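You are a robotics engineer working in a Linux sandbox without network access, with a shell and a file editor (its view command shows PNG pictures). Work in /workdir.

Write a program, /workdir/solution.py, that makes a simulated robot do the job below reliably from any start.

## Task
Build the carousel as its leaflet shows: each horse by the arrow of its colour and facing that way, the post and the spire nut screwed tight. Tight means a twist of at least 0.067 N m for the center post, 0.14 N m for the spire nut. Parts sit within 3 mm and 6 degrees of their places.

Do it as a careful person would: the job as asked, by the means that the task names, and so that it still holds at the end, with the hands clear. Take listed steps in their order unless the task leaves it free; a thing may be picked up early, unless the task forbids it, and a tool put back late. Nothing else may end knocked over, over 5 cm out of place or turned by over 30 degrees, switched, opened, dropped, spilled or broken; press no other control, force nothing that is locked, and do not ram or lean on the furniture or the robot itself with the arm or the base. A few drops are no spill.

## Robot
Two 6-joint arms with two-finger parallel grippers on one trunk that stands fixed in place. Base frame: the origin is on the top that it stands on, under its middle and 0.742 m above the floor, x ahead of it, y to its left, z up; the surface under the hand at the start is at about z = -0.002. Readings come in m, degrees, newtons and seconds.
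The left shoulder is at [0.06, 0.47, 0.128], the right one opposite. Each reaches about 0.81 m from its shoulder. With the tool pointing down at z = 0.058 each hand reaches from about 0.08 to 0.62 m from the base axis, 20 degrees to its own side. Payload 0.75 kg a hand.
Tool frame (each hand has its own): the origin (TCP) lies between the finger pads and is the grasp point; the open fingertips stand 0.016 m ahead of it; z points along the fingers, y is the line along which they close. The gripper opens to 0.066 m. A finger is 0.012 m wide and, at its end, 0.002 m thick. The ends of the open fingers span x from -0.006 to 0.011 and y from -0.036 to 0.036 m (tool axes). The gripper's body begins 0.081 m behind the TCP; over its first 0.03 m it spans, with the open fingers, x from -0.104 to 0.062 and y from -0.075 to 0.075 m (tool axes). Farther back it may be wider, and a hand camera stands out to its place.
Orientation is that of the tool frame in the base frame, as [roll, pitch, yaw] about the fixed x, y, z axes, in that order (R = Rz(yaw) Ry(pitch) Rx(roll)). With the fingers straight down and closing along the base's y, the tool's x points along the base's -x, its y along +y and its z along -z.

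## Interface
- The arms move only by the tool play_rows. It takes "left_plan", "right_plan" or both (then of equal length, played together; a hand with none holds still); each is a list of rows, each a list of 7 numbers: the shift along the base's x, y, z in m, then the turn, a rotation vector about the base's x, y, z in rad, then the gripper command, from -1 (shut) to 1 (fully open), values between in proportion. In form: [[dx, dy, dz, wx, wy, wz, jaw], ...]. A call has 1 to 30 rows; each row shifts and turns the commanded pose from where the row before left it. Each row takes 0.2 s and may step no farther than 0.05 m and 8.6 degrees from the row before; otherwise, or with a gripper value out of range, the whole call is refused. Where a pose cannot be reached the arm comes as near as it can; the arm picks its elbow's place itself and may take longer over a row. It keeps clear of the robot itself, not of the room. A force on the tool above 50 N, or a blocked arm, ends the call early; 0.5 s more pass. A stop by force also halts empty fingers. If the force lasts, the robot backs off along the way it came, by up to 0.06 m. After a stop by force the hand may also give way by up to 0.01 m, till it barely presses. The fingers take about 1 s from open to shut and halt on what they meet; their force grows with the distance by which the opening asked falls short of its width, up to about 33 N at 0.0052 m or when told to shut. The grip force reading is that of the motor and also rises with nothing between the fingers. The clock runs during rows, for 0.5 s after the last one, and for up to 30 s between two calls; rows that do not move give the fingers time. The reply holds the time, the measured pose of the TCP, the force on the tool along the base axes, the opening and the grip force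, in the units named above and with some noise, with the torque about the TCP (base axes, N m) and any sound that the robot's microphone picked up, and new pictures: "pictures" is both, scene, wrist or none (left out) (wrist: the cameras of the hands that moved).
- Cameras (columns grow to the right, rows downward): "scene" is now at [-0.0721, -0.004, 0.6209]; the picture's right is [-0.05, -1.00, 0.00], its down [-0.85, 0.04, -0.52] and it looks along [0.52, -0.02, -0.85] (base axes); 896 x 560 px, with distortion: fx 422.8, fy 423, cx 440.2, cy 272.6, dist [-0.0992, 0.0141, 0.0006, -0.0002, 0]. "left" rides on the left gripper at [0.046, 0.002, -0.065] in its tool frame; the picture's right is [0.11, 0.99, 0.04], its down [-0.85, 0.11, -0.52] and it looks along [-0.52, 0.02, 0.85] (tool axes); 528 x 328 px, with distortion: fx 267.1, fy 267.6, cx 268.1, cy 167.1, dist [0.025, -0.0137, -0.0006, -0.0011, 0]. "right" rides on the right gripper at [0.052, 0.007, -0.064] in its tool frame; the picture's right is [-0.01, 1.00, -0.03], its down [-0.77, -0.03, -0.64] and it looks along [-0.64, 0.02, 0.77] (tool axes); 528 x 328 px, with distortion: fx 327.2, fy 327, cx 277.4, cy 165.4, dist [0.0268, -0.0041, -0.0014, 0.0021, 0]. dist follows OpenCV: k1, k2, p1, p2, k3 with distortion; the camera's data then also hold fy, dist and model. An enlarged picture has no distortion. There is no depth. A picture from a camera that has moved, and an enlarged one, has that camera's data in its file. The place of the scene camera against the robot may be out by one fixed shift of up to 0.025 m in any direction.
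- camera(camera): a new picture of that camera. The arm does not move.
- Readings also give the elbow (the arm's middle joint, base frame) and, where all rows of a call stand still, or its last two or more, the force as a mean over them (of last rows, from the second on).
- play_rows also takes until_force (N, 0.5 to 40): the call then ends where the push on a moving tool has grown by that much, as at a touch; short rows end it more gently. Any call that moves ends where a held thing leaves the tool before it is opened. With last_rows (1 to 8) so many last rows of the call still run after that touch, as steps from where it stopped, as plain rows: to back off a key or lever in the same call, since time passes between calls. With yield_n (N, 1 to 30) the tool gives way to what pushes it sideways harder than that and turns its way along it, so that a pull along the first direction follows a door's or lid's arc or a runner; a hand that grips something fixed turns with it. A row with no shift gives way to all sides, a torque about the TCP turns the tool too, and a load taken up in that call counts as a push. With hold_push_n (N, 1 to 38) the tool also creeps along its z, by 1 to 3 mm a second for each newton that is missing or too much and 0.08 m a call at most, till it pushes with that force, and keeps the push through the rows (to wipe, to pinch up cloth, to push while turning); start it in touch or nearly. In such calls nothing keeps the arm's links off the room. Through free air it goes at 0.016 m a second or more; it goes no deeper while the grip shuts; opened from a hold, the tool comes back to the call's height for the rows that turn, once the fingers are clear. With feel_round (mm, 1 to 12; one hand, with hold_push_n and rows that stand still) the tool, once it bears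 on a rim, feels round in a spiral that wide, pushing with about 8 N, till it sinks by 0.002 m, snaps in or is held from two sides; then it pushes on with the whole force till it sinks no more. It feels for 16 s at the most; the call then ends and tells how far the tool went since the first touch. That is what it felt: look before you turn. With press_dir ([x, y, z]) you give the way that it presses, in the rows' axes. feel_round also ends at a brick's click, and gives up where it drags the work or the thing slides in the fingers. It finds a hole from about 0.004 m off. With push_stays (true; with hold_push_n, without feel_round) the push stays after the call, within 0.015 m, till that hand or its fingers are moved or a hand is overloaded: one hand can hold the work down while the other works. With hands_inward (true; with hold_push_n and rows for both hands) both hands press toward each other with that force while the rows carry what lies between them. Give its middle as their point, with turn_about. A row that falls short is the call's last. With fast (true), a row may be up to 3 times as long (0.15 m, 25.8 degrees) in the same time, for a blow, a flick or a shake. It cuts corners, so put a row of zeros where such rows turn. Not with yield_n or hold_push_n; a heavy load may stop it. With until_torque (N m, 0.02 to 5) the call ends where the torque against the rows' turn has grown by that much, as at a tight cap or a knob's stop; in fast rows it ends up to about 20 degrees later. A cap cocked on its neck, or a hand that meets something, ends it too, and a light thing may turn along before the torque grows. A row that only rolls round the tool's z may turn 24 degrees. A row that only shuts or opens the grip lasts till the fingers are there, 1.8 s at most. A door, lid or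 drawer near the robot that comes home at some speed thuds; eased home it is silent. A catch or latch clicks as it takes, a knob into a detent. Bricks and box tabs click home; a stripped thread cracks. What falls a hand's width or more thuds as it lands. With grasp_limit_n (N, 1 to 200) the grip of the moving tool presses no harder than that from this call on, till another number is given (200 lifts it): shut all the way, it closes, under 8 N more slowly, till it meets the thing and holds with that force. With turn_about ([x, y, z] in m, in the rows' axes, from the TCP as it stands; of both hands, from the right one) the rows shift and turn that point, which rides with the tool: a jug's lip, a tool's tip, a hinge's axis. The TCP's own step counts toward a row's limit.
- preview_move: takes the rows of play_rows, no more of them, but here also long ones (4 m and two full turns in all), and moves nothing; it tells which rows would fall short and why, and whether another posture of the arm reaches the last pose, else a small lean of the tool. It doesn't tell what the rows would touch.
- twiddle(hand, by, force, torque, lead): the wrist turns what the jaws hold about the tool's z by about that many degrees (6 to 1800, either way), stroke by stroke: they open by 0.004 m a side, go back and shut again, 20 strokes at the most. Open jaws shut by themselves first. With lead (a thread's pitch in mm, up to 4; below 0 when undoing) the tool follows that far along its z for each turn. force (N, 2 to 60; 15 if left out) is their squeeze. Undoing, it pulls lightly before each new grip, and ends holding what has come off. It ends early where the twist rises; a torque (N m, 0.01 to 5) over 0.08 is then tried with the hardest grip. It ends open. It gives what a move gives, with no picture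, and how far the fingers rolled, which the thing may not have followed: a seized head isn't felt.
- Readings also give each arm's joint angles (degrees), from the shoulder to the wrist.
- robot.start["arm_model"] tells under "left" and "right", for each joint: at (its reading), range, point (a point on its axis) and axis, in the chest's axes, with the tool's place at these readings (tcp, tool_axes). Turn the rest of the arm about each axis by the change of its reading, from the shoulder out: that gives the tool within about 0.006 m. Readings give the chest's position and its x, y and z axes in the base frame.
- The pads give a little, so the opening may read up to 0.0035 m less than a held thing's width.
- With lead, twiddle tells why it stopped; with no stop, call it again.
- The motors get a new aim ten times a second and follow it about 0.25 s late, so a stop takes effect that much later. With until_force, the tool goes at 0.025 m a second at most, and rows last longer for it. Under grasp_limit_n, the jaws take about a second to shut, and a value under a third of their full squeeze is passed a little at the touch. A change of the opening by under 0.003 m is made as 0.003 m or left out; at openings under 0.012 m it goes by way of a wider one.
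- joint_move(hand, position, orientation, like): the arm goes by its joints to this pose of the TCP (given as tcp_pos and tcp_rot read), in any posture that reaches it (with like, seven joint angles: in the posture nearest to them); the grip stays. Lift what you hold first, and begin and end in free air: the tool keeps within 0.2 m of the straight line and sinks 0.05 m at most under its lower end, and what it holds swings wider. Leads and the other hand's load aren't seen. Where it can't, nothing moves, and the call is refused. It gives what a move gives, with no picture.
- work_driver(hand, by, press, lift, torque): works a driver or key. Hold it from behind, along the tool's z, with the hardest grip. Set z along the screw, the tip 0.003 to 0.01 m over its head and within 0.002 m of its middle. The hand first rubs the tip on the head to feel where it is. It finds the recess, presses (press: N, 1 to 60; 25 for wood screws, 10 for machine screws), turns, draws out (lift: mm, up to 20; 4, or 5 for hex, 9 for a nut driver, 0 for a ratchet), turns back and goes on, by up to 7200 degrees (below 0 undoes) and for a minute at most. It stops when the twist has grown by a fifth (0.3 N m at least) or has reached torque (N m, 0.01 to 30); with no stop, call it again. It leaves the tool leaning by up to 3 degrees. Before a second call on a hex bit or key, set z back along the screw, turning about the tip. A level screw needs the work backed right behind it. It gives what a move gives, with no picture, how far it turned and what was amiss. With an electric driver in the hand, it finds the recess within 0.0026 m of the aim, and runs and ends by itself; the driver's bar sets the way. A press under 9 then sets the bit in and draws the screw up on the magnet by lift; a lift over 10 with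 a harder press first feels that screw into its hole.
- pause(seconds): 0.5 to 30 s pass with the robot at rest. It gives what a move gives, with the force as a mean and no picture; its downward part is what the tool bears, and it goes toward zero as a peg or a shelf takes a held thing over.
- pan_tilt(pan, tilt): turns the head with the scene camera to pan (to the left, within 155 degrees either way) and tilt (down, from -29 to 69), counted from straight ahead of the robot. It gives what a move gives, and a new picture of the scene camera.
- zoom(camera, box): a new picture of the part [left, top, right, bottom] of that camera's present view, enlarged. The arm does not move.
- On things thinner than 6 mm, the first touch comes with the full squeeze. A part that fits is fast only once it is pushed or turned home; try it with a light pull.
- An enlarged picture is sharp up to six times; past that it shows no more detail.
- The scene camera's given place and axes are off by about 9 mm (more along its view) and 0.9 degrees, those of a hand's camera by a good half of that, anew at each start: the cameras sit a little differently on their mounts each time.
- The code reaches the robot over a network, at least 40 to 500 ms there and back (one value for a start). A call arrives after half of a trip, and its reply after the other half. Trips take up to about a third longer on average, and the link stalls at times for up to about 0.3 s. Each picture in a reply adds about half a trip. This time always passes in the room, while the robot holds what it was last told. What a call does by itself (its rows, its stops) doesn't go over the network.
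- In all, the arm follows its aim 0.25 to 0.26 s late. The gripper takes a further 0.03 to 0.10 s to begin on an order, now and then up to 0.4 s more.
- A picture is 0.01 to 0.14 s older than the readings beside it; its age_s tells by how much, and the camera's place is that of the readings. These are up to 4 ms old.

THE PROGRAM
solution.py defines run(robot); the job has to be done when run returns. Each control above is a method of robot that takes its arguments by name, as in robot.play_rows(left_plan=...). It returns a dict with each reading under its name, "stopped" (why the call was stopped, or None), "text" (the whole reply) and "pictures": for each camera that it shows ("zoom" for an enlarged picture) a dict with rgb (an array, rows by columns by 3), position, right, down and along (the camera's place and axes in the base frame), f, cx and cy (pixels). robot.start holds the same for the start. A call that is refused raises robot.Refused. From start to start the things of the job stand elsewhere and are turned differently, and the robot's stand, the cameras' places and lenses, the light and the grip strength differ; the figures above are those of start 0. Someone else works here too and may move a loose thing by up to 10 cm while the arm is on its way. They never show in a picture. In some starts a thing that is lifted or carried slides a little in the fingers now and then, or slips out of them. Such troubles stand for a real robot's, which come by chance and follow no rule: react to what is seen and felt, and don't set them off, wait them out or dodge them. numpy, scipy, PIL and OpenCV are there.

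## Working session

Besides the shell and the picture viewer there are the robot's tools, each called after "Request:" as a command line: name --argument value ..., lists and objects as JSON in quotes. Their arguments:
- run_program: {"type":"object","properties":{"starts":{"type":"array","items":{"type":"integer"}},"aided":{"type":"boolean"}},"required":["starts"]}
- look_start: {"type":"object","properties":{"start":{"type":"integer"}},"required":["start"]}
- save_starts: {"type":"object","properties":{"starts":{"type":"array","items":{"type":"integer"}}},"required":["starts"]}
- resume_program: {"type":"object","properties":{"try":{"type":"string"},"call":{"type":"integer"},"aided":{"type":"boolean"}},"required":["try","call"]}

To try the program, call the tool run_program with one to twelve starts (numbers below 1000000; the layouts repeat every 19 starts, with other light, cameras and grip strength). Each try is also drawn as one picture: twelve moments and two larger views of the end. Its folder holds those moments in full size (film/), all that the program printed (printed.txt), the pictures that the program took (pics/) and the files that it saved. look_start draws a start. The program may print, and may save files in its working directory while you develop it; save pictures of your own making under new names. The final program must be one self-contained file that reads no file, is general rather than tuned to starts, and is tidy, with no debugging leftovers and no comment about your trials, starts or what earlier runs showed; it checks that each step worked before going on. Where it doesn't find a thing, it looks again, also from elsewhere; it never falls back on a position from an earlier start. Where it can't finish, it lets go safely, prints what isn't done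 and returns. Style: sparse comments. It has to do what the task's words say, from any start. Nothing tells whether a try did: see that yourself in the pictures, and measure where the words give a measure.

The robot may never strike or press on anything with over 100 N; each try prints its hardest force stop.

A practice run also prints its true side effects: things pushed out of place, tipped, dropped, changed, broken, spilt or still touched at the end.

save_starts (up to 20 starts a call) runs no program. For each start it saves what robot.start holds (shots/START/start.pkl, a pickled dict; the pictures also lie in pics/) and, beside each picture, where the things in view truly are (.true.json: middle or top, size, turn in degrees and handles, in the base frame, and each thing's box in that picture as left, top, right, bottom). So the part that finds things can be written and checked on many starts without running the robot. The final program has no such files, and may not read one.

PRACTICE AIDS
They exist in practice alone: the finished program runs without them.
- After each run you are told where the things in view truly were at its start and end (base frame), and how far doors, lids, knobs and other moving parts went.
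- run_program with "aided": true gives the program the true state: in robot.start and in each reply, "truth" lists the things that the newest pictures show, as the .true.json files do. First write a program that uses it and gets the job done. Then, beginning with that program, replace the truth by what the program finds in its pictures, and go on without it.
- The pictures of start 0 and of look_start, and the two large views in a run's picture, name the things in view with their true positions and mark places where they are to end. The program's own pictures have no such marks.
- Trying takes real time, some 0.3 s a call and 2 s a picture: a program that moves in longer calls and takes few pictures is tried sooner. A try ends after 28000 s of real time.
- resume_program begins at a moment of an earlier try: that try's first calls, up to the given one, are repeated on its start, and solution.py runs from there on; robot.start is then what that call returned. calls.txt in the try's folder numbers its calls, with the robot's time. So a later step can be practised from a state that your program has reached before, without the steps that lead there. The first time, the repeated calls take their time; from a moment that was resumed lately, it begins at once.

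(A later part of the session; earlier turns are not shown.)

```bash
cd /workdir && cat src/l_plan.py src/k_survey.py
```

```text
# ---------------------------------------------------------------- choosing hands and grasps

LEANS = np.array([0, 10, 20, 30, 40, 50, 62, 75, 90, 105, 120]) * DEG
AZIMUTHS = np.arange(0, 360, 7.5) * DEG
REGRASP = 3.


def beyond(excess, scale):
    return (max(excess, 0) / scale) ** 2


def awkwardness(arm, q):
    """A stretched arm is sloppy, and a wrist that is straight or far turned leaves no room for corrections."""
    return (beyond(60 * DEG + arm.kin.bend - q[2], 20 * DEG) + beyond(abs(q[4] - 72 * DEG) - 36 * DEG, 15 * DEG)
            + beyond(abs(q[3]), 130 * DEG) + beyond(abs(q[5]) - 110 * DEG, 70 * DEG))


class Planner:
    """Plans for a part among the things as they stand, or as they will when some more parts are at home."""

    def __init__(self, bench, part, ahead=()):
        self.bench, self.part = bench, part
        built = [s for t in ahead for s in t.solids(bench.home(t).T)]
        self.spaces = [Space(arm, bench.space(arm, [part, *ahead], True, built).solids, part.kind.opening) for arm in bench.arms]
        own, balls = Solids(part.solids(np.eye(4))), self.spaces[0].balls
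        grasps = {(i, roll, k): Grasp(part.kind, AZIMUTHS[k], LEANS[i], roll * np.pi)
                  for i, roll, k in np.ndindex(len(LEANS), 2, len(AZIMUTHS))}
        self.grasps = {key: g for key, g in grasps.items() if own.gap(apply(g.T, balls[:, :3]), balls[:, 3]) > 1.5 * MM}

    def price(self, space, T, tool, back, free):
        """How bad it is to take the part from a pose, or to leave it there, with the tool like that."""
        arm = space.arm
        qs = list(itertools.takewhile(lambda q: q is not None, map(arm.solve, [tool, shifted(tool, (free + .015) * Z), tool @ back])))
        if len(qs) < 3 or np.ptp(qs, axis=0).max() > 75 * DEG:
            return np.inf
        tips, rest = space.gaps(qs[0])
        if tips < .5 * MM or rest < 2 * MM or (rest := min(rest, space.gaps(qs[1])[1], space.gaps(qs[2])[1])) < 2 * MM:
            return np.inf
        return (max(awkwardness(arm, q) for q in qs) + beyond(4 * MM - tips, 3 * MM) + beyond(15 * MM - rest, 7 * MM)
                + .5 * self.bench.masks(arm, qs[1], T[:3, 3] + np.outer([free, free + .012], Z)))

    def prices(self, T, free):
        """For each arm, lean, roll and azimuth."""
        prices = np.full((2, len(LEANS), 2, len(AZIMUTHS)), np.inf)
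        for (side, space), (key, grasp) in itertools.product(enumerate(self.spaces), self.grasps.items()):
            prices[side][key] = self.price(space, T, T @ grasp.T, grasp.back, free) + beyond(LEANS[key[0]], 80 * DEG)
        return prices + self.bench.whim(*prices.shape)

    def relays(self, later):
        """Places where the part can wait for another grasp: free seats, or clear spots on the table."""
        bench, part = self.bench, self.part
        places = bench.seats(part)
        rests = [T for T in part.kind.rests if (not places if tilt_of(T) < .1 else tilt_of(part.T) > 1 or part.carrier in bench.arms)]
        P = np.array([(x, y, bench.table + .015) for x in np.arange(.05, .55, .02) for y in np.arange(-.4, .41, .02)])
        solids = Solids(bench.clutter([part]) + pedestal(bench.arms[0]) + pedestal(bench.arms[1]))
        room = np.min([solids.distances(P).min(1), solids.distances(P + .06 * Z).min(1), bench.inland(P)], 0)
        room = np.minimum(room, norm((P - bench.things["base"].T[:3, 3])[:, :2]) - .11)
        eye = bench.scene.T[:3, 3]
        room[solids.block(P, eye) | later.spaces[0].solids.block(P, eye - .2 * unit(eye - P)) | ~bench.scene.covers(P, 30)] = 0
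        left, right = (np.abs(norm((P - arm.kin.shoulder)[:, :2]) - .4) for arm in bench.arms)
        for rest in rests:
            rest = pose(rest[:3, :3], rest[:3, 3] * Shape.mm)
            points = apply(rest @ inv(part.T), part.points()) * [1, 1, 0]
            spare = room - norm(points - points.mean(0)).max()
            for i in {np.argmax(np.minimum(spare, .07) - .3 * far - (spare < .02)) for far in (left, right, np.maximum(left, right))}:
                if spare[i] > .02:
                    T = shifted(rest, P[i] - .015 * Z - points.mean(0))
                    places += [Place(None, V) for V in spin(T, P[i], np.arange(0, 6, 1.57 if tilt_of(T) > .1 else 6))]
        return places

    def leg(self, a, b):
        """The best way between two places with these prices: its price, arm, grasp and the part's turn on arrival."""
        both = np.array([a + np.roll(b, -n, -1) for n in range(len(AZIMUTHS) if self.part.kind.is_round else 1)])
        turn, side, *key = np.unravel_index(both.argmin(), both.shape)
        return both.min(), self.bench.arms[side], self.grasps.get(tuple(key)), AZIMUTHS[turn]

    def leg_in_hand(self, place):
        arm = self.part.carrier
        space, turns = self.spaces[self.bench.arms.index(arm)], AZIMUTHS if self.part.kind.is_round else [0]
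        prices = [self.price(space, place.T, place.T @ pose(rz(a)) @ inv(self.part.local), arm.grasp.back, place.free) for a in turns]
        return min(prices), arm, arm.grasp, turns[np.argmin(prices)]

    def way(self, goal, later=None):
        """The first leg of the best way to a place: the arm, its grasp, the part's turn on arrival, and where it ends.

        The last leg may be priced by the planner for a later time."""
        part, held = self.part, self.part.carrier in self.bench.arms
        places, prices, finals = [Place(None, part.T, part.sunk / Shape.mm), goal], [], []
        for direct in (True, False):
            places += [] if direct else self.relays(later or self)
            prices += [self.prices(place.T, place.free) for place in places[len(prices):]]
            finals = finals + [later.prices(place.T, place.free) for place in places[len(finals):]] if later else prices
            legs, costs = {}, np.zeros((len(places),) * 2)
            for i, j in itertools.product(range(len(places)), range(1, len(places))):
                table = finals if j == 1 else prices
                legs[i, j] = self.leg_in_hand(places[j]) if held and i == 0 else self.leg(table[i], table[j])
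                costs[j, i] = np.inf if held and later and (i, j) == (0, 1) else legs[i, j][0] + REGRASP
            totals, after = dijkstra(costs, indices=1, return_predecessors=True)
            if totals[0] < 2.2 * REGRASP:
                break
        if np.isinf(totals[0]):
            return None
        trace("plan", part.name, totals[0] - REGRASP, legs[0, after[0]][1].side, "lean %d" % round(180 - tilt_of(legs[0, after[0]][2].T) / DEG), "relay" * int(after[0] > 1))
        return *legs[0, after[0]][1:], places[after[0]]

    def refuge(self):
        """The best leg to anywhere that the held part can be left."""
        legs = [(*self.leg_in_hand(place), place) for place in self.relays(self)]
        price, *leg = min(legs, key=lambda leg: leg[0] + 3 * self.bench.whim(), default=[np.inf])
        return leg if price < np.inf else None

    def strokes(self):
        """The arm, lean, roll and the first and last azimuth for turning the upright part clockwise."""
        prices = self.prices(pose(p=self.part.T[:3, 3]), -.01)
        options = [(prices[side, i, roll, k - np.arange(count + 1)].max() + 1.6 / arc + arc * LEANS[i] ** 2,
                    side, LEANS[i], roll * np.pi, AZIMUTHS[k], AZIMUTHS[k] - arc)
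                   for side, i, roll, k in np.argwhere(prices < 10) for count, arc in enumerate(AZIMUTHS[4:21], 4)]
        price, side, *stroke = min(options, default=(np.inf, 0))
        if np.isinf(price):
            raise Mishap(f"no hand can turn the {self.part.name}")
        trace("strokes", price, side, np.array(stroke) / DEG)
        return self.bench.arms[side], *stroke


# ---------------------------------------------------------------- finding the things

def filling(shape, points, count=40):
    """Points spread through a shape, and its outermost points."""
    random = np.random.default_rng(2)
    P = random.uniform(points.min(0), points.max(0), (40000, 3))
    P = P[shape.depth(np.eye(4), P) > 0]
    ways = random.normal(size=(60, 3)) / P.std(0)
    return P[:count], P[np.unique(np.argmax(P @ ways.T, 0))]


def surround(px, margin):
    """For each set of pixels, a ring round it."""
    ways = np.array([heading(a)[:2] for a in np.arange(0, 360, 30) * DEG])
    ring = np.take_along_axis(px, np.argmax(px @ ways.T, 1)[..., None], 1) + margin * ways
    return np.hstack([ring, (ring + np.roll(ring, 1, 1)) / 2])


class Overview:
    """A wide picture, in which colours suggest where a thing may be."""

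    def __init__(self, bench, camera):
        self.bench, self.camera, self.view = bench, camera, camera.shot()
        self.px = np.stack(np.meshgrid(*[np.arange(1, n, 3.) for n in self.view.size]), -1)
        self.ground = self.view.on_level(self.px, bench.table)
        self.near = norm(self.ground[..., :2] - [.2, 0]) < .85
        tints = tints_of(self.view)
        middle = self.bare() & (norm((self.ground[..., :2] - [.27, 0]) * [2, 1]) < .4)
        seen = self.view.sample(self.px, tints)[middle if middle.sum() > 200 else self.near]
        self.cloth = np.median(seen, 0)
        self.cloth = np.median(seen[np.argsort(norm(seen - self.cloth))[:len(seen) // 2]], 0)
        self.tints = tints - self.cloth
        self.light, self.chroma = self.tints[..., 2], norm(self.tints[..., :2])
        detail = cv2.GaussianBlur(np.abs(self.light - cv2.GaussianBlur(self.light, (0, 0), 2)), (0, 0), 1)
        self.odd = np.clip(np.maximum(self.chroma, detail) / .07 - 1, 0, 1)

    def bare(self):
        """Where neither the robot nor a known thing is in the way."""
        screen, rays = self.bench.screen(), self.ground - self.view.eye
        return ~np.array([screen(P, self.view) for P in self.view.eye + rays / np.maximum(norm(rays)[..., None] / 1.2, 1)])

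    def table(self):
        tints = self.view.sample(self.px, cv2.GaussianBlur(self.tints, (0, 0), 2))
        labels = ndimage.label(ndimage.binary_opening(self.near & (norm(tints * [1, 1, .14]) < .1), iterations=2))[0]
        sizes = np.bincount(labels.ravel())
        return self.ground[(labels > 0) & (sizes[labels] > .1 * sizes[1:].max())]

    def likeness(self, tints):
        """How much each pixel stands out from the table, in one of some colours."""
        like = np.minimum(2 * np.exp(-.5 * np.min([unlikeness(self.tints, name) for name in tints], 0)), 1)
        return ndimage.grey_closing(self.odd * (.4 + .6 * like), 7)

    def masked(self, image, mask):
        mask = cv2.resize(ndimage.binary_erosion(mask).astype(np.float32), self.view.size)
        return np.dstack([image * mask, mask]).astype(np.float32)

    def leaflet(self):
        """The pose in which a board of about the leaflet's size covers most print and least else, after its score."""
        ink = (ndimage.grey_closing(self.light, 5) - self.light > .07) & (ndimage.minimum_filter(self.chroma, 5) > .1)
        page = ndimage.maximum_filter(ndimage.grey_closing(ink, 45), 13) * self.likeness(["cream"])
        gains = self.masked(page ** 3 - .33, self.bare())
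        board = apply(SLANT, [(0, 424 * (.618 * i % 1 - .5), i / 2) for i in range(600)]) * MM

        def place(x, y, turn):
            return pose(rz(np.arctan2(y, x) + turn), (x, y, self.bench.table))

        def loss(tried):
            P = np.array([apply(place(*at), board * size) for *at, size in tried.T])
            faces = np.array([[.113 * size ** 2 * (place(*at) @ SLANT)[:3, 0]] for *at, size in tried.T])
            areas = np.maximum(np.sum((P - self.view.eye) * faces, 2), 0) / norm(P - self.view.eye) ** 3
            return -np.mean(self.view.sample(self.view.project(P), gains)[..., 0] * areas, 1)

        best = differential_evolution(loss, [(-.3, .8), (-.45, .45), (-1.2, 1.2), (.95, 1.05)], maxiter=80, popsize=120,
                                      tol=.002, seed=0, polish=False, updating="deferred", vectorized=True)
        return -best.fun, place(*best.x[:3])

    def suggest(self, thing, shape, tints, level):
        """Poses on a level, and their middles, that put a shape where the picture has its colours; the best first."""
        bench = self.bench
        maps = self.masked(self.likeness(tints), (self.bare() | (level > bench.table)) & (bench.inland(self.ground) > 0))
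        px = np.argwhere(cv2.GaussianBlur(maps[..., 0], (0, 0), 2) > .2)[:, ::-1]
        px = np.random.default_rng(3).permutation(px)[:3000]
        inner, outer = filling(shape, apply(inv(thing.T), thing.points()))
        finds = []
        for k, rest in enumerate(thing.kind.rests if len(px) else []):
            rest = pose(rest[:3, :3], rest[:3, 3] * Shape.mm + level * Z)
            middle = apply(rest, inner.mean(0))
            at = self.view.on_level(px, middle[2])
            share = thing.kind.symmetry if tilt_of(rest) < .1 else 1
            for T in spin(shifted(rest, -middle), 0 * Z, np.arange(0, 360 * share + 1, 9) * DEG):
                a, b = (self.view.project(at[:, None] + apply(T, P)) for P in (inner, outer))
                a, b = (self.view.sample(px, maps).mean(1) for px in (np.hstack([a, surround(b, -2)]), surround(b, 5)))
                score = a[:, 0] / (a[:, 1] + .35) - .6 * b[:, 0] / (b[:, 1] + .35) - .07 * k
                score[bench.inland(at) < 0] = 0
                finds += [(score[i], shifted(T, at[i]), at[i]) for i in np.argsort(-score)[:500] if score[i] > .15]
        finds.sort(key=lambda f: -f[0])
        apart = max(1.5 * norm(inner.std(0)[:2]), .015)
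        solids = Solids(bench.clutter([bench.leaflet]) + [s for arm in bench.arms for s in pedestal(arm)])
        while finds:
            score, T, middle = finds.pop(0)
            if solids.distances(apply(T, outer)).min() > -.012:
                trace("  suggest", thing.name, float(score), middle * 1000)
                yield T, middle
                finds = [f for f in finds if norm(f[2] - middle) > apart or abs(f[1][2, :3] - T[2, :3]).max() > .1]


class Survey:
    def __init__(self, bench):
        self.bench, self.base = bench, bench.things["base"]
        self.before, self.leaflet_score = None, 0.

    def fence(self, overview):
        """There may be walls, so the hands stay over the table and the robot's own feet."""
        def outline(P):
            return cv2.approxPolyDP(cv2.convexHull(P[:, :2].astype(np.float32)), .015, True)[:, 0].astype(float)

        bench, table = self.bench, overview.table()
        own = [c + .19 * heading(a) for a in np.arange(8) * np.pi / 4
               for arm in bench.arms for c in (arm.kin.shoulder - .1 * X, arm.kin.shoulder + .18 * X)]
        bench.outline, corners = outline(table), outline(np.vstack([table, own]))
        bench.fences = [s for a, b in zip(corners, np.roll(corners, -1, 0)) for s in stood(
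            [box((0, -.2, -.1), (norm(b - a), 0, 1))], pose(rz(np.arctan2(*(b - a)[::-1])), [*a, 0]), 1)]

    def built(self, thing):
        """A thing's shape and colours, with the round parts that are on it if it is the base."""
        if thing is not self.base:
            return thing.kind.shape, thing.kind.tints + thing.name.split()[:-1]
        parts = [t for t in self.bench.standing() if t.carrier is thing and t.kind.is_round]
        pieces = [placed(p, pose(t.local[:3, :3], t.local[:3, 3] / Shape.mm)) for t in parts for p in t.kind.shape.pieces]
        return Shape(PLINTH, *PLATFORM.pieces, *pieces), [name for t in [thing] + parts for name in t.kind.tints]

    def match(self, thing, view, reach, variants=None, lift=1.5 * MM):
        """Fit a thing near its present pose, to within reach."""
        screen = self.bench.screen([t for t in self.bench.things.values() if thing in (t, t.carrier)])
        shape, grain = self.built(thing)[0], MM * (1 + (np.ptp(thing.points(), axis=0)[:2].max() > .1))
        tilt = min(10 * lift, .02)
        loose = stiffness([reach, reach, lift], [tilt, tilt, 3 if variants else .1])
        thing.T = seek(shape, thing.T, view, loose, reach, grain, variants, screen).T
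        fit = Fit(shape, thing.T, [view], thing.belief(3 * MM, lift / 2, tilt / 2, .03), 2 * grain, screen)
        trace("  match", thing.name, fit, fit.T[:3, 3] * 1000, "yaw %.0f" % (yaw_of(fit.T) / DEG))
        thing.T = fit.T
        return fit

    def play(self, thing):
        """How far a thing's height may be off. What stands on the table is level with it."""
        return 1.5 * MM if thing.carrier or tilt_of(thing.T) > .1 else .02 * MM

    def face_arrows(self, view):
        """The platform's outline repeats six times round; the arrows' colours tell how the base is turned."""
        costs, places = self.bench.arrow_costs(view, self.base.T), np.array([self.bench.arrows[c] for c in COLOURS])
        turn = np.argmin([costs[(places + k) % 6, range(6)].sum() + 2 * (k > 0) for k in range(6)])
        trace('  arrows', costs.argmin(1), costs.min(1), turn)
        self.base.T = self.base.T @ pose(rz(turn * 60 * DEG))

    def on_level(self, thing, overview, level, tries):
        shape, tints = self.built(thing)
        for T, middle in itertools.islice(overview.suggest(thing, shape, tints, level), tries):
            thing.T = T
            radius = norm(thing.points() - middle).max()
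            share = thing.kind.symmetry if tilt_of(T) < .1 else 1
            variants = spin(T, middle, np.arange(-np.pi * share, np.pi * share, (2 * MM + .03 * radius) / radius))
            view, lift = overview.camera.shot(middle, 1.1 * radius + .015), self.play(thing)
            if not self.bench.calibrated:
                lift = .05 if thing is self.base else .008
                if thing is self.base:
                    variants = [shifted(V, k * (middle - view.eye)) for V in variants for k in np.linspace(-.12, .12, 9)]
            fit = self.match(thing, view, .012 + .15 * radius, variants, lift)
            if fit.share > .5 and fit.support > 45:
                if thing is self.base:
                    self.face_arrows(view)
                return True
        return False

    def in_seats(self, parts, seats, overview):
        """Look for lost parts of one kind in some seats. Horses are told apart by the colours of their bodies."""
        probe, finds, views = parts[0], [], {}
        for seat in seats:
            probe.T = seat.T
            key = tuple(seat.T[:3, 3].round(3))
            views[key] = view = views.get(key) or overview.camera.shot(probe.points(), .012)
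            fit = self.match(probe, view, 4 * MM)
            if fit.share > .45 and fit.support > 40:
                coat = view.sample(view.project(apply(fit.T, COAT * Shape.mm)), tints_of(view)) - overview.cloth
                finds.append((fit.share, key, seat, fit.T, coat))
        finds = list({f[1]: f for f in sorted(finds, key=lambda f: f[0])}.values())
        costs = [[(np.log1p(unlikeness(coat, p.name.split()[0])).mean() if p.name in HORSES else 0) - 5 * share
                  for share, *_, coat in finds] for p in parts]
        for i, k in zip(*linear_sum_assignment(np.reshape(costs, (len(parts), -1)))):
            seat, parts[i].T, parts[i].found = finds[k][2], finds[k][3], True
            parts[i].pass_to(seat.holder, seat.free)
            trace("  seated", parts[i].name, np.median(finds[k][4], 0), np.array(costs)[:, k] - costs[i][k])

    def search(self, overview, names, tries=4):
        """Look for those of some things that are lost. Returns the names of those that still are."""
        bench = self.bench
        for thing in map(bench.things.get, names):
            for holder in ("rack", "holder", "base") if bench.calibrated else ():
                seats = bench.seats(thing) + [seat for seat in thing.headed if thing.name not in HORSES]
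                if not thing.found:
                    self.in_seats([t for t in bench.things.values() if t.kind is thing.kind and not t.found],
                                  [seat for seat in seats if seat.holder.name == holder], overview)
            levels = [bench.table] + [self.base.T[2, 3]] * bool(thing.headed)
            thing.found = thing.found or any(self.on_level(thing, overview, level, tries) for level in levels)
        return [name for name in names if not bench.things[name].found]

    def turn_head(self, pan, tilt):
        self.bench.scene.lens = View(self.bench.robot.pan_tilt(pan=pan, tilt=tilt)["pictures"]["scene"])

    def find_leaflet(self, overview):
        leaflet, known = self.bench.leaflet, self.bench.leaflet.found
        leaflet.found = False
        score, T = overview.leaflet()
        trace("leaflet %.3f" % score, T[:2, 3] * 1000, yaw_of(T) / DEG)
        if score > max(.7 * self.leaflet_score, .015):
            leaflet.T, self.leaflet_score, known = T, score, True
        leaflet.found = known

    def first(self):
        """Find the big things roughly, and leave the head turned so that it sees them."""
        bench, post = self.bench, self.bench.things["post"]
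        ahead = bench.robot.start["head pan, tilt"]
        for turn in (ahead, (0, 48), (0, 69), (60, 69), (-60, 69)):
            if self.leaflet_score < .035:
                self.turn_head(*turn)
                self.find_leaflet(Overview(bench, bench.scene))
        for turn in (ahead, (0, 60), (-25, 58), (25, 58), (0, 69)):
            self.turn_head(*turn)
            for thing in bench.things.values():
                thing.found = False
            overview = Overview(bench, bench.scene)
            self.fence(overview)
            if self.search(overview, ["base"]):
                continue
            eye, at = overview.view.eye, self.base.T[:3, 3]
            scale = (eye[2] - bench.table) / (eye[2] - at[2] + 59 * Shape.mm)
            self.base.T, Shape.mm = shifted(self.base.T, (scale - 1) * (at - eye)), Shape.mm * scale
            if len(self.search(overview, ["disc", "canopy", "rack", "holder"])) < 2 and bench.seats(post):
                post.T, post.found = bench.seats(post)[0].T, True
                return
        raise Mishap("the kit isn't in sight")

    def register(self, rough):
        """Put the head's camera right by the platform, which it saw in a rough pose and the hands have measured."""
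        scene = self.bench.scene
        view = scene.shot(self.base.T[:3, 3], .13)
        variants = [shifted(self.base.T, k * (self.base.T[:3, 3] - view.eye)) for k in (-.04, -.02, 0, .02, .04)]
        fit = seek(PLATFORM, self.base.T, view, stiffness(.03, .03), .05, 2 * MM, variants, self.bench.screen([self.base]))
        trace("scene", fit, mmdeg(offset(self.base.T, fit.T)), Shape.mm * 1000, 600 * norm(swing(*unit([rough[:3, 3] - view.eye, fit.T[:3, 3] - view.eye]))))
        if fit.share < .6 or norm(swing(*unit([rough[:3, 3] - view.eye, fit.T[:3, 3] - view.eye]))) > .002:
            raise Mishap("the head and the hands don't agree on the platform")
        scene.fix = inv(scene.lens.told) @ self.base.T @ inv(fit.T) @ view.T
        self.bench.table, self.bench.calibrated = self.base.T[2, 3] - 59 * Shape.mm, True
        for thing in self.bench.things.values():
            thing.found = thing is self.base
        self.bench.leaflet.T = scene.T @ inv(view.T) @ self.bench.leaflet.T

    def recheck(self, thing):
        """Whether a thing is still where it was. What the hands measured stays, unless it has plainly shifted."""
        if thing is self.base:
            self.bench.track_base(-30, 30)
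        T, view = thing.T, self.bench.scene.shot(thing.points(), .015)
        fit = self.match(thing, view, 5 * MM if thing.carrier else 10 * MM, None, self.play(thing))
        seen, miss = fit.count > (120 if thing.name in HORSES else 60), offset(T, fit.T)
        if not seen or thing.carrier or fit.share < .5 or (norm(miss[:3]) < 3 * MM and norm(miss[3:]) < 3 * DEG):
            thing.T = T
        if thing is self.base and fit.share > .5:
            self.face_arrows(view)
        return not seen or fit.share > (.36 if thing.carrier is self.base else .42 if thing.carrier else .5)

    def covered(self, thing):
        """Whether later parts hide and hold a part of the carousel."""
        stack = [self.bench.things[name] for name in STACK]
        above = stack[stack.index(thing) + 1 if thing in stack else 1:]
        return thing.carrier is self.base and any(t.carrier is self.base for t in above)

    def look_closer(self, lost):
        """Search with the hands' cameras, first where the things were last."""
        bench = self.bench
        spots = [t.last for t in lost if t.last is not None] + [np.array([x, y, 0]) for x in (.4, .18) for y in (0, .3, -.3)]
        for spot in spots:
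            for arm in sorted(bench.arms, key=lambda a: norm(a.kin.shoulder - spot)):
                if not arm.load and not all(t.found for t in lost):
                    q = bench.vantage(arm, [*spot[:2], bench.table + .03], (80, 60, 45), (.33, .39))
                    if q is not None:
                        arm.grip(Arm.OPEN)
                        bench.travel(arm, q, .04)
                        self.search(Overview(bench, arm.camera), THINGS, 3)
                        bench.park(arm)
        for thing in lost:
            thing.sought = True

    def refresh(self, needed, doubted=()):
        """With the arms drawn back, see what has changed, and find it again."""
        bench = self.bench
        for arm in bench.arms:
            bench.park(arm)
        overview = Overview(bench, bench.scene)
        if self.before is None:
            self.fence(overview)
            self.find_leaflet(overview)
        else:
            changed = (norm(cv2.GaussianBlur(overview.tints - self.before, (0, 0), 1)) > .2).astype(np.float32)
            for thing in bench.standing():
                P = apply(thing.T, np.vstack(filling(thing.kind.shape, apply(inv(thing.T), thing.points()))))
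                share = overview.view.sample(overview.view.project(P), changed).mean()
                if thing is bench.leaflet:
                    if share > .1:
                        self.find_leaflet(overview)
                elif (share > .05 or thing in doubted) and (thing.carrier or thing).found and not self.covered(thing):
                    if not self.recheck(thing):
                        thing.lose()
        self.before = overview.tints
        self.search(overview, THINGS)
        self.look_closer([t for t in bench.things.values() if not t.found and (t in needed or not t.sought)])
        for thing in needed:
            if not thing.found:
                raise Mishap(f"the {thing.name} isn't to be found")
```

```bash
cd /workdir && cat src/f_arm.py src/g_room.py; cat src/x_dev.py e_lib.py e_drop.py e_full.py
```

```text
# ---------------------------------------------------------------- an arm

class Arm:
    """Moves in true joint angles. The readings differ from them, and each joint hangs on its aim like on a spring."""
    OPEN = 66 * MM
    SPRING = np.array([1.85, 2.4, 4.4, .6, 1.7, .18]) / DEG
    FRICTION = np.array([.35, 1.4, 1.3, .11, .37, .05])
    SAG = np.array([0, .15, .12, .6, .5, 0]) * DEG
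    JITTER = np.array([.08, .16, .3, .12, .2, .17]) * DEG

    def __init__(self, robot, side):
        self.robot, self.side = robot, side
        self.kin = Kinematics(robot.start, side)
        self.errors = np.zeros((3, 6))  # of the camera's mount, of the joints' zeros, and their sag
        self.aim, self.doubt = np.zeros(6), 1e6
        self.note(robot.start)
        self.find_aim()
        self.bracket = inv(self.kin.fk(self.read)) @ View(robot.start["pictures"][side]).told
        heavy = np.array([0, 1, 1, 0, 0, 0])
        self.drags = np.c_[self.FRICTION, .15 * heavy, -.1 * heavy, np.zeros(6)]
        self.drag_doubts = np.array([np.diag([.3 * f, .05 * h, .05 * h, .1 * f]) ** 2 for f, h in zip(self.FRICTION, heavy)])
        self.opening = self.OPEN
        self.load = self.grasp = None

    def note(self, reply):
        self.reply = reply
        self.read = self.kin.joints(reply, self.side)
        self.gap = reply[self.side + "_finger_gap"]
        wrench = np.r_[reply.get(self.side + "_mean force", reply[self.side + "_force"]), reply[self.side + "_torque"]]
        self.torques = -wrench @ self.kin.jacobian(self.read, -self.kin.hand * Z)

    def find_aim(self):
        """In free air the torques tell where the aim has drifted to."""
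        surprise = self.read + self.torques / self.SPRING - self.aim
        self.doubt += max(np.mean((surprise / self.JITTER) ** 2) - 4, 0)
        self.doubt /= self.doubt + 1
        self.aim = self.aim + self.doubt * surprise

    def true(self, read):
        return read + self.errors[1] + self.errors[2] * self.kin.weight(read)

    def reading(self, q):
        read = q - self.errors[1]
        for _ in range(2):
            read = read + q - self.true(read)
        return read

    @property
    def q(self):
        return self.true(self.read)

    @property
    def T(self):
        return self.kin.fk(self.q)

    @property
    def mount(self):
        return nudged(self.bracket, self.errors[0])

    def solve(self, T, margin=5 * DEG):
        """True joint angles for a pose that keep off the limits, the stretched elbow and the straight wrist."""
        q = self.kin.ik(T)
        if q is None:
            return None
        low, high = self.kin.limits.T.copy()
        low[2], low[4] = self.kin.bend + 8 * DEG + margin, 12 * DEG + margin
        both = np.array([q, q - self.errors[1]])
        return q if np.all((both > low + margin) & (both < high - margin)) else None

    def command(self, aim):
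        return self.kin.fk(aim - self.SAG * self.kin.weight(aim))

    def send(self, aims, **options):
        """Play one row for each aim."""
        jaw = float(np.clip(2 * self.opening / self.OPEN - 1, -1, 1))
        rows, at = [], self.command(self.aim)
        for aim in aims:
            to = self.command(aim)
            step = offset(at, to)
            count = int(max(norm(step[:3]) / .049, norm(step[3:]) / (8.5 * DEG))) + 1
            if np.abs(step[:3]).max() < .08 * MM and np.abs(step[3:]).max() < .02 * DEG:
                step, to = 0 * step, at  # too short to be played, so it goes into the next row
            rows += [(step / count).tolist() + [jaw]] * count
            at = to
        self.doubt += .15 + (np.abs(aims[-1] - self.aim)[:5].max() / (6 * DEG)) ** 2
        self.aim = aims[-1]
        for part in np.array_split(rows, (len(rows) + 29) // 30):
            reply = self.robot.play_rows(**{self.side + "_plan": part.tolist()}, **options)
            if reply["stopped"]:
                break
        self.note(reply)
        if reply["stopped"]:
            self.aim, self.doubt = self.read + self.torques / self.SPRING, 1e3
            raise Mishap(f"the {self.side} arm was {reply['stopped']}")

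    def drag_terms(self, read, way):
        weight = self.kin.weight(read)
        return np.c_[way, way * np.abs(weight), weight, np.ones(6)]

    def drag(self, read, way):
        """The torques that it takes to move the joints that way through free air."""
        torques = np.sum(self.drag_terms(read, way) * self.drags, 1)
        return torques + self.load.kind.weight * self.kin.jacobian(read, 0 * Z)[2] if self.load else torques

    def learn_drag(self, way, moved):
        self.drag_doubts[:, 3, 3] += (self.FRICTION * (.03 + .1 * min(norm(moved), 1))) ** 2
        surprise = self.torques - self.drag(self.read, way)
        for j in np.flatnonzero((np.abs(way) > .6) & (way * moved > 2 * self.JITTER)):
            h, P = self.drag_terms(self.read, way)[j], self.drag_doubts[j]
            gain = P @ h / (h @ P @ h + (.2 * self.FRICTION[j]) ** 2)
            self.drags[j] += gain * surprise[j]
            P -= np.outer(gain, h @ P)

    def lead(self, path):
        """Aims that draw the joints along a path against their friction, and the way that each moves at the end."""
        want = np.array([self.read] + [self.reading(q) for q in path])
        slack = (self.drag(self.read, np.ones(6)) - self.drag(self.read, np.zeros(6))) / self.SPRING
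        needed = np.tanh(np.ptp(want, axis=0) / (.5 * self.JITTER))
        aims = []
        for a, b in zip(want, want[1:]):
            shaken = .65 * self.JITTER * np.log(np.minimum(len(want), 1 + self.JITTER / (np.abs(b - a) + 1e-9)))
            way = np.sign(b - a) * needed * np.clip(1 - shaken / slack, 0, 1)  # the jitter helps a slow joint along
            aims += [q + self.drag(q, way) / self.SPRING for q in ([b] if aims else [a, b])]
        return aims, way

    def follow(self, path, free=True):
        """Run through joint angles, a row each."""
        start = self.read
        aims, way = self.lead(path)
        self.send(aims + 2 * aims[-1:])
        if self.load and self.gap < self.load.kind.width * Shape.mm / 3:
            raise Mishap(f"the {self.load.name} has left the fingers")
        if free:
            self.find_aim()
            self.learn_drag(way, self.read - start)

    def press(self, point, force, poses):
        """Go through some poses while a point of the hand presses straight down. Returns the twist on the last joint."""
        levers, path = -self.kin.jacobian(self.q, point)[2], [self.q] + self.path(poses)
        aims, way = self.lead(path)
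        for aim, q in zip(aims, map(self.reading, [self.q] + path)):
            aim[1] = q[1] + self.drag(q, np.ones(6))[1] / self.SPRING[1]
            aim += force * levers / self.SPRING
        twists = []
        while len(twists) < 1 + 3 * any(twist > .1 for twist in twists):
            self.send(aims[-1:] if twists else aims + aims[-1:])
            twists.append(self.torques[5] - .7 * way[5] * self.FRICTION[5])
        return np.mean(twists)

    def sweep(self, corners):
        """Go straight in joint space from corner to corner, easing in and out."""
        path, a = [], self.q
        for b in corners:
            poses = [self.kin.fk(q) for q in [a] + between(a, b, 6)]
            steps = np.array([offset(A, B) for A, B in zip(poses, poses[1:])])
            rows = int(6 * max(norm(steps[:, :3]).max() / .032, norm(steps[:, 3:]).max() / (5.5 * DEG))) + 3
            path += [a + (b - a) * t * t * (3 - 2 * t) for t in between(0, 1, rows)]
            a = b
        self.follow(path)

    def path(self, poses):
        path = [self.solve(T, 0) for T in poses]
        if any(q is None for q in path):
            raise Mishap(f"the {self.side} arm can't reach on")
        return path

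    def glide(self, T, pace=6 * MM, free=True):
        """Go along a straight line, by pace each row."""
        A = self.T
        step = offset(A, T)
        rows = int(max(norm(step[:3]), .08 * norm(step[3:])) / pace) + 1
        self.follow(self.path([nudged(A, step * t) for t in between(0, 1, rows)]), free)

    def settle(self, T, point, across, along, tries=6):
        """Edge a point of the hand up to where it is in pose T, to within so much across and along the vertical."""
        for _ in range(tries):
            miss = apply(T, point) - apply(self.T, point)
            if norm(miss[:2]) < across and abs(miss[2]) < along:
                return
            self.glide(T, 2 * MM)

    def grip(self, opening, force=200):
        self.opening = opening
        self.send([self.aim] * 2, grasp_limit_n=force)


# ---------------------------------------------------------------- keeping clear

def box(low, high):
    return pose(p=np.add(low, high) / 2), np.subtract(high, low) / 2, False


def can(radius, low, high):
    return pose(p=(0, 0, (low + high) / 2)), np.array([radius, radius, (high - low) / 2]), True


def rod(a, b, radius):
    return pose(rot(swing(Z, b - a)), (a + b) / 2), np.array([radius, radius, norm(b - a) / 2]), True


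def stood(hull, T, mm):
    """The solids of a hull that is given in millimetres, at a pose."""
    return [(T @ pose(A[:3, :3], A[:3, 3] * mm), half * mm, is_round) for A, half, is_round in hull]


def balls_of(solids):
    """Balls (x, y, z, radius) that about cover the outside of some solids."""
    balls = []
    for T, half, is_round in solids:
        r = half.min()
        xs, ys, zs = (np.linspace(r - h, h - r, int(np.ceil((h - r) / max(.6 * r, 4 * MM) - .2)) + 1) for h in half)
        if is_round:
            turns = np.linspace(0, 2 * np.pi, min(3 * len(xs) - 2, 24), endpoint=False)
            points = [xs[-1] * heading(a) + z * Z for a in turns for z in zs]
        else:
            points = list(itertools.product(xs, ys, zs))
        balls += [[*p, r] for p in apply(T, points)]
    return np.array(balls)


class Solids:
    """Boxes and cylinders on a table."""

    def __init__(self, solids, floor=-1.):
        self.axes = np.stack([T[:3, :3].T for T, _, _ in solids], -1)
        self.origin = np.stack([T[:3, 3] @ T[:3, :3] for T, _, _ in solids], -1)[:, None]
        self.half = np.stack([half for _, half, _ in solids], -1)[:, None]
        self.round = np.array([is_round for _, _, is_round in solids])
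        self.floor = floor

    def distances(self, P, which=slice(None)):
        x, y, z = np.abs(P @ self.axes[..., which] - self.origin[..., which])
        is_round = self.round[which]
        d = np.array([np.where(is_round, np.sqrt(x * x + y * y), x), np.where(is_round, 0, y), z]) - self.half[..., which]
        return np.sqrt(np.sum(np.maximum(d, 0) ** 2, 0)) + np.minimum(d.max(0), 0)

    def gap(self, P, radii, enough=.06):
        middle = P.mean(0)
        near = self.distances(middle[None])[0] < (norm(P - middle) + radii).max() + enough
        d = self.distances(P, near).min(1, initial=1.)
        return min((np.minimum(d, P[:, 2] - self.floor) - radii).min(), enough)

    def block(self, P, eye):
        """Which points have a solid on their line of sight, short of the camera's own housing."""
        start = P @ self.axes - self.origin
        along = unit(eye - P) @ self.axes + 1e-9
        sides = np.array([(-self.half - start) / along, (self.half - start) / along])
        enter, leave = sides.min(0), sides.max(0)
        a, b = np.sum(along[:2] ** 2, 0), np.sum(along[:2] * start[:2], 0)
        spread = b * b - a * (np.sum(start[:2] ** 2, 0) - self.half[0] ** 2)
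        chord = np.where(self.round, np.sign(spread) * np.sqrt(np.abs(spread)) / a, np.inf)
        enter = np.maximum(np.maximum(enter.max(0), -b / a - chord), MM)
        leave = np.minimum(np.minimum(leave.min(0), -b / a + chord), norm(eye - P)[:, None] - .025)
        return np.any(enter < leave, 1)


def finger_balls():
    balls = []
    for z in (15, 11, 7, 2, -4, -11, -19, -28, -39, -52, -68):
        wide, r = np.interp(z, [-55, 16], [30, 6]), np.interp(z, [-55, 16], [13.5, 1])
        balls += [(x, r, z, r) for x in np.linspace(r - wide, wide - r, 4)]
    return np.array(balls) * MM


FINGER = finger_balls()
HAND = [box((-26, -77, -110), (22, 77, -79)), box((-114, -26, -160), (-56, 26, -96)),
        box((-60, -30, -170), (30, 30, -108)), box((20, -9, -94), (68, 15, -68))]
HAND_BALLS = balls_of(stood(HAND, np.eye(4), MM)) + [0, 0, 0, 3 * MM]
NECK = np.array([(-.055, 0, .35), (-.1, 0, .6)])
MAST = [can(.065, 0, .05), rod(.01 * X, NECK[0], .03)]
HEAD = [rod(*NECK, .03), box((-.17, -.07, .55), (-.03, .07, .68))]


def pedestal(arm):
    return stood([can(75, -130, 20), box((-200, -105, -130), (105, 105, -118)), box((-200, -60, -130), (0, 60, -60))],
                 pose(p=arm.kin.shoulder), MM)


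class Space:
    """The room that one arm has, with its fingers at some opening and perhaps a load (balls in the tool frame)."""

    def __init__(self, arm, solids, opening, load=None):
        self.arm, self.solids = arm, solids
        finger = FINGER + [0, opening / 2, 0, 0]
        self.balls = np.vstack([HAND_BALLS, finger, finger * [1, -1, 1, 1]] + ([] if load is None else [load]))

    def gaps(self, q):
        """The gap at the fingertips, and that at all the rest."""
        tips = self.balls[:, 2] > -12 * MM
        P = apply(self.arm.kin.fk(q), self.balls[tips, :3])
        return self.solids.gap(P, self.balls[tips, 3], .01), self.gap(q, ~tips)

    def gap(self, q, which=slice(None)):
        shoulder = self.arm.kin.shoulder
        elbow, wrist, T = self.arm.kin.chain(q)
        P, radii = apply(T, self.balls[which, :3]), self.balls[which, 3]
        links = np.array(between(shoulder, elbow, 6)[1:] + between(elbow, wrist, 7))
        gap = min(self.solids.gap(P, radii), self.solids.gap(links, .048))
        if norm(P - shoulder).min() < .3:
            gap = min(gap, Solids(pedestal(self.arm) + [rod(shoulder, elbow, .045)]).gap(P, radii))
        return min(gap, .1 * max(80 * DEG - q[4], 165 * DEG - abs(q[5])))  # the hand's bracket by the forearm

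    def passes(self, a, b, margin):
        """Whether the straight way in joint space is free. Its ends may be nearer to things than the margin."""
        length = np.abs(b - a) @ [.5, .5, .4, .25, .25, .12] + 1e-6
        first, last = self.gap(a), self.gap(b)
        s = 0.
        while s < length:
            gap = self.gap(a + (b - a) * s / length)
            if gap < min(margin, first - 2 * MM + .04 * s, last - 2 * MM + .04 * (length - s)):
                return False
            s += max(gap, 8 * MM)
        return True

    def route(self, a, b, margin):
        """Corners of a free way from a to b, or None."""
        if self.passes(a, b, margin):
            return [b]
        random = np.random.default_rng(0)
        spread = np.array([.25, .3, .3, .2, .3, .3])
        low, high = self.arm.kin.limits.T + [[12 * DEG], [-12 * DEG]]
        low[[2, 4]] = 35 * DEG, 25 * DEG
        nodes, free = [a, b], {(0, 1): False}
        for wide in (.4, .8, 1.5):
            for t in np.tile([0, 0, .25, .5, .75, 1, 1], 4):
                q = np.clip(a + (b - a) * t + wide * (spread * random.normal(size=6) - [0, .4, 0, 0, 0, 0]), low, high)
                if self.gap(q) > margin:
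                    nodes.append(q)
            lengths = norm((np.array(nodes)[:, None] - nodes) * [1, 1, .8, .4, .4, .3]) + .15
            while True:
                for (i, j), ok in free.items():
                    lengths[i, j] = lengths[j, i] = lengths[i, j] * ok
                before = dijkstra(lengths, indices=1, return_predecessors=True)[1]
                if before[0] < 0:
                    break
                way = [0]
                while way[-1] != 1:
                    way.append(before[way[-1]])
                for leg in map(tuple, map(sorted, zip(way, way[1:]))):
                    if leg not in free:
                        free[leg] = self.passes(nodes[leg[0]], nodes[leg[1]], margin)
                    if not free[leg]:
                        break
                else:
                    return [nodes[i] for i in way[1:]]
        return None

import pickle,time,os,sys
from scipy.optimize import least_squares
np.set_printoptions(precision=2,suppress=True,linewidth=200)
LOG=[]; _N=[0]; FITS={}
def draw(fit,k=1.5,crop=True,size=420):
    out=[]
    for s,sh in zip(fit.sights,fit.shifts):
        px=s.view.project(apply(fit.T,s.P)+sh); o=np.zeros(2); kk=k; sz=tuple((s.view.size*k).astype(int))
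        if crop:
            c,w=((px.min(0)+px.max(0))/2,np.ptp(px,axis=0).max()*1.25+20) if len(px)>3 else (s.view.size/2,s.view.size[0])
            kk=size/w; o=c-w/2; sz=(size,size)
        im=cv2.warpAffine(s.view.rgb,np.array([[kk,0,-o[0]*kk],[0,kk,-o[1]*kk]]),sz,flags=cv2.INTER_CUBIC)
        w=getattr(s,'weight',np.zeros(len(px)))
        for p,a in zip((px-o)*kk,w): cv2.circle(im,tuple(np.round(p*16).astype(int)),12,(0,255,0) if a>.5 else (255,0,255),-1,cv2.LINE_AA,4)
        cv2.putText(im,'%.2f n%d'%(w.mean() if len(w) else 0,len(w)),(3,14),0,.5,(255,255,0))
        out.append(im)
    return out
def trace(*a):
    o=[]
    for x in a:
        if isinstance(x,Fit):
            _N[0]+=1; o.append('[#%d %s n%d st%.0f]'%(_N[0],' '.join('%.2f'%s for s in x.shares),x.support,x.strain))
            if x.sights and not globals().get('OFFLINE'):
                FITS[_N[0]]=dict(T=x.T,mm=Shape.mm,shifts=x.shifts,views=[dict({k:v for k,v in s.view.__dict__.items() if k not in('camera','tensors','maps')},rgb=cv2.imencode('.jpg',s.view.rgb[:,:,::-1],[1,93])[1]) for s in x.sights])
                os.makedirs('fits',exist_ok=True); im=np.hstack(draw(x)); cv2.putText(im,'#%d'%_N[0],(3,410),0,.6,(255,255,0)); cv2.imwrite('fits/%03d.jpg'%_N[0],im[:,:,::-1])
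        elif isinstance(x,float): o.append('%.2f'%x)
        else: o.append(str(x))
    print('c%d'%CALLS[0],*o,flush=True,file=sys.stdout if globals().get('OFFLINE') else open('trace.txt','a'))
CALLS=[0]; WIRE=[]; WIRE_T=[0]
class Counted:
    def __init__(s,r): s.r=r; s.start=r.start; s.Refused=r.Refused; s.truth={}; s.keep(r.start)
    def keep(s,rep):
        t=rep.get('truth') or []
        for x in (t['things'] if isinstance(t,dict) else t): s.truth[x['name']]=x
    def __getattr__(s,n):
        if n.startswith('__') or n=='r': raise AttributeError(n)
        def f(**k):
            CALLS[0]+=1; rep=getattr(s.r,n)(**k); s.keep(rep); WIRE_T[0]=rep.get('time_s',WIRE_T[0]); n=='play_rows' and [trace('REPLY',l) for l in rep['text'].split('\n') if not l.startswith(('left','right','chest','head','time'))]; WIRE.append((n,k,{a:b for a,b in rep.items() if a not in('pictures','truth')})); return rep
        return f
def keep(tag,view,**more):
    v=object.__new__(View); v.__dict__.update({k:x for k,x in view.__dict__.items() if k not in('camera','tensors','maps')})
    LOG.append(dict(tag=tag,view=v.__dict__,mm=Shape.mm,**more))
def dump(): pickle.dump(FITS,open('fits.pkl','wb')); pickle.dump(LOG,open('log.pkl','wb')); pickle.dump(WIRE,open('wire.pkl','wb'))
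def mmdeg(d): return d/np.r_[[MM]*3,[DEG]*3]
def truth_boxes(b):
    th=b.robot.truth; t=th['carousel base']; Shape.mm=MM*t['size'][0]/.16; b.table=t['foot_top_z'][0]; yaw=t['yaw']*DEG
    c=np.array(t['centre'])-.008*heading(yaw+np.pi/2); c[2]=t['foot_top_z'][1]-.012
    def at(k,T): t=b.things.get(k) or b.leaflet; t.T=T; t.found=True
    at('base',pose(rz(yaw+120*DEG),c))
    for n,t in th.items():
        k=n.split()[-1]; R=rz(t['yaw']*DEG); p=np.r_[t['centre'][:2],t['foot_top_z'][0]]
        if k=='horse': n=n.replace(' carousel',''); at(n,pose(R,p)@pose(p=np.array([-1.5,0,10])*Shape.mm)); b.things[n].sunk=.01
        elif k=='holder': at('rack' if 'horse' in n else k,pose(R,p))
        elif k=='leaflet': at(k,pose(R@rz(np.pi/2),p)@pose(p=-t['size'][1]/2*X))
        elif k=='nut': R=R@ry(99*DEG); at(k,pose(R,np.r_[(p-R[:,2]*18.6*Shape.mm)[:2],b.table+11.7*Shape.mm]))
        elif k!='base': at(k,pose(R,p))
    b.things['post'].sunk=.025; b.outline=np.array([[0,-.6],[.65,-.6],[.65,.6],[0,.6]])

import json,glob,io
def fill_truth(robot):
    c=np.array(robot.truth['carousel base']['centre'][:2]) if 'carousel base' in robot.truth else None
    for n in range(19):
        th={}
        for f in glob.glob(f'/workdir/shots/{n+19}/pics/*.true.json')+glob.glob(f'/workdir/shots/{n}/pics/*.true.json'):
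            for t in json.load(open(f))['things']: th[t['name']]=t
        if all(norm(np.subtract(th[k]['centre'],t['centre'])[:2])<.003 for k,t in robot.truth.items() if k in th and 'horse' not in k):
            for k in th: robot.truth.setdefault(k,th[k])
            return n
class _P(pickle.Pickler):
    def persistent_id(s,o):
        if isinstance(o,Counted): return 'robot'
        if isinstance(o,type) and o.__name__=='Refused': return 'Refused'
        if isinstance(o,Kind):
            for k,v in KINDS.items():
                if v is o: return 'KINDS[%r]'%k
        if isinstance(o,(type,Shape)) or callable(o):
            for k,v in globals().items():
                if v is o and (isinstance(o,Shape) or getattr(o,'__module__','')==trace.__module__): return k
def checkpoint(b,name,say=True):
    f=open(name+'.state','wb'); _P(f).dump((b,Shape.mm,CALLS[0],b.bench.robot.truth)); f.close(); say and trace('CHECKPOINT',name,'t %d'%WIRE_T[0],'cpu %d'%time.process_time())
def restore(robot,path):
    u=pickle.Unpickler(open(glob.glob('/workdir/runs/'+path+'.state')[0],'rb')); u.persistent_load=lambda k: robot if k=='robot' else getattr(robot,'Refused',Mishap) if k=='Refused' else eval(k)
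    b,Shape.mm,CALLS[0],robot.truth=u.load(); return b

def true_poses(b):
    class B: pass
    f=B(); f.robot=b.robot; f.things={n:Thing(n) for n in THINGS+['leaflet']}; mm=Shape.mm
    truth_boxes(f); tm=Shape.mm; Shape.mm=mm
    return f,tm
def compare(b):
    f,tm=true_poses(b); D=f.things['base'].T@inv(b.things['base'].T); o=[]
    for n in THINGS+['leaflet']:
        a,t=b.things.get(n,b.leaflet),f.things[n]
        if not a.found: o.append(n+' LOST')
        elif t.found:
            A=a.T if n=='base' else D@a.T; d=mmdeg(offset(t.T,A)); k=a.kind
            ang=norm(swing(t.T[:3,2],A[:3,2]))/DEG if k.is_round else wrap((yaw_of(A)-yaw_of(t.T))/k.symmetry)*k.symmetry/DEG
            o.append('%s %.0f,%.0f,%.0f/%.0f'%(n.split()[0],*d[:3],ang))
        else: o.append(n+' notruth')
    trace('COMPARE scale %.3f'%(Shape.mm/tm),'; '.join(o))
def guarded(f):
    import traceback
    try: f()
    except Exception: trace('ERROR',traceback.format_exc()[-900:]); print(traceback.format_exc()[-300:])
    finally: dump()
def layout(robot):
    c=np.array(robot.truth['carousel base']['centre'][:2]+[robot.truth['carousel base']['yaw']/1000])
    B=[[t for f in glob.glob(f'/workdir/shots/{n}/pics/*.true.json') for t in json.load(open(f))['things'] if t['name']=='carousel base'][0] for n in range(19)]
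    return int(np.argmin([norm(np.r_[b['centre'][:2],b['yaw']/1000]-c) for b in B]))
DROPS={0:{'post':0.},1:{'green':.5,'nut':.5},2:{'pink':0.,'drum':.5},3:{'black':1.,'collar':.5},5:{'post':.5},6:{'disc':.3,'canopy':.5},
       7:{'drum':0.,'disc':0.,'canopy':0.,'collar':1.},8:{'white':.8,'nut':1.},9:{'post':1.},12:{'drum':1.,'disc':1.}}
def run(robot):
    R=Counted(robot); todo=dict(DROPS.get(layout(R),{})); sweep=Arm.sweep
    def dropping(arm,corners):
        k=arm.load and arm.load.name.split()[0]
        if k in todo:
            f=todo.pop(k); path=[arm.q]+list(corners); t=min(f*len(corners),len(corners)-1e-6); i=int(t)
            if f: sweep(arm,path[1:i+1]+[path[i]+(path[i+1]-path[i])*(t-i)])
            trace('DROP',k,f,arm.load.T[:3,3]*1000); arm.grip(arm.gap+5*MM); arm.grip(0); corners=path[i+1:]
        sweep(arm,corners)
    Arm.sweep=dropping
    j=Job(R)
    guarded(lambda:j.attempt(j.build,lambda:j.retry(j.clear_hands)))
def run(robot):
    j=Job(Counted(robot))
    guarded(lambda:j.attempt(j.build,lambda:j.retry(j.clear_hands)))
```

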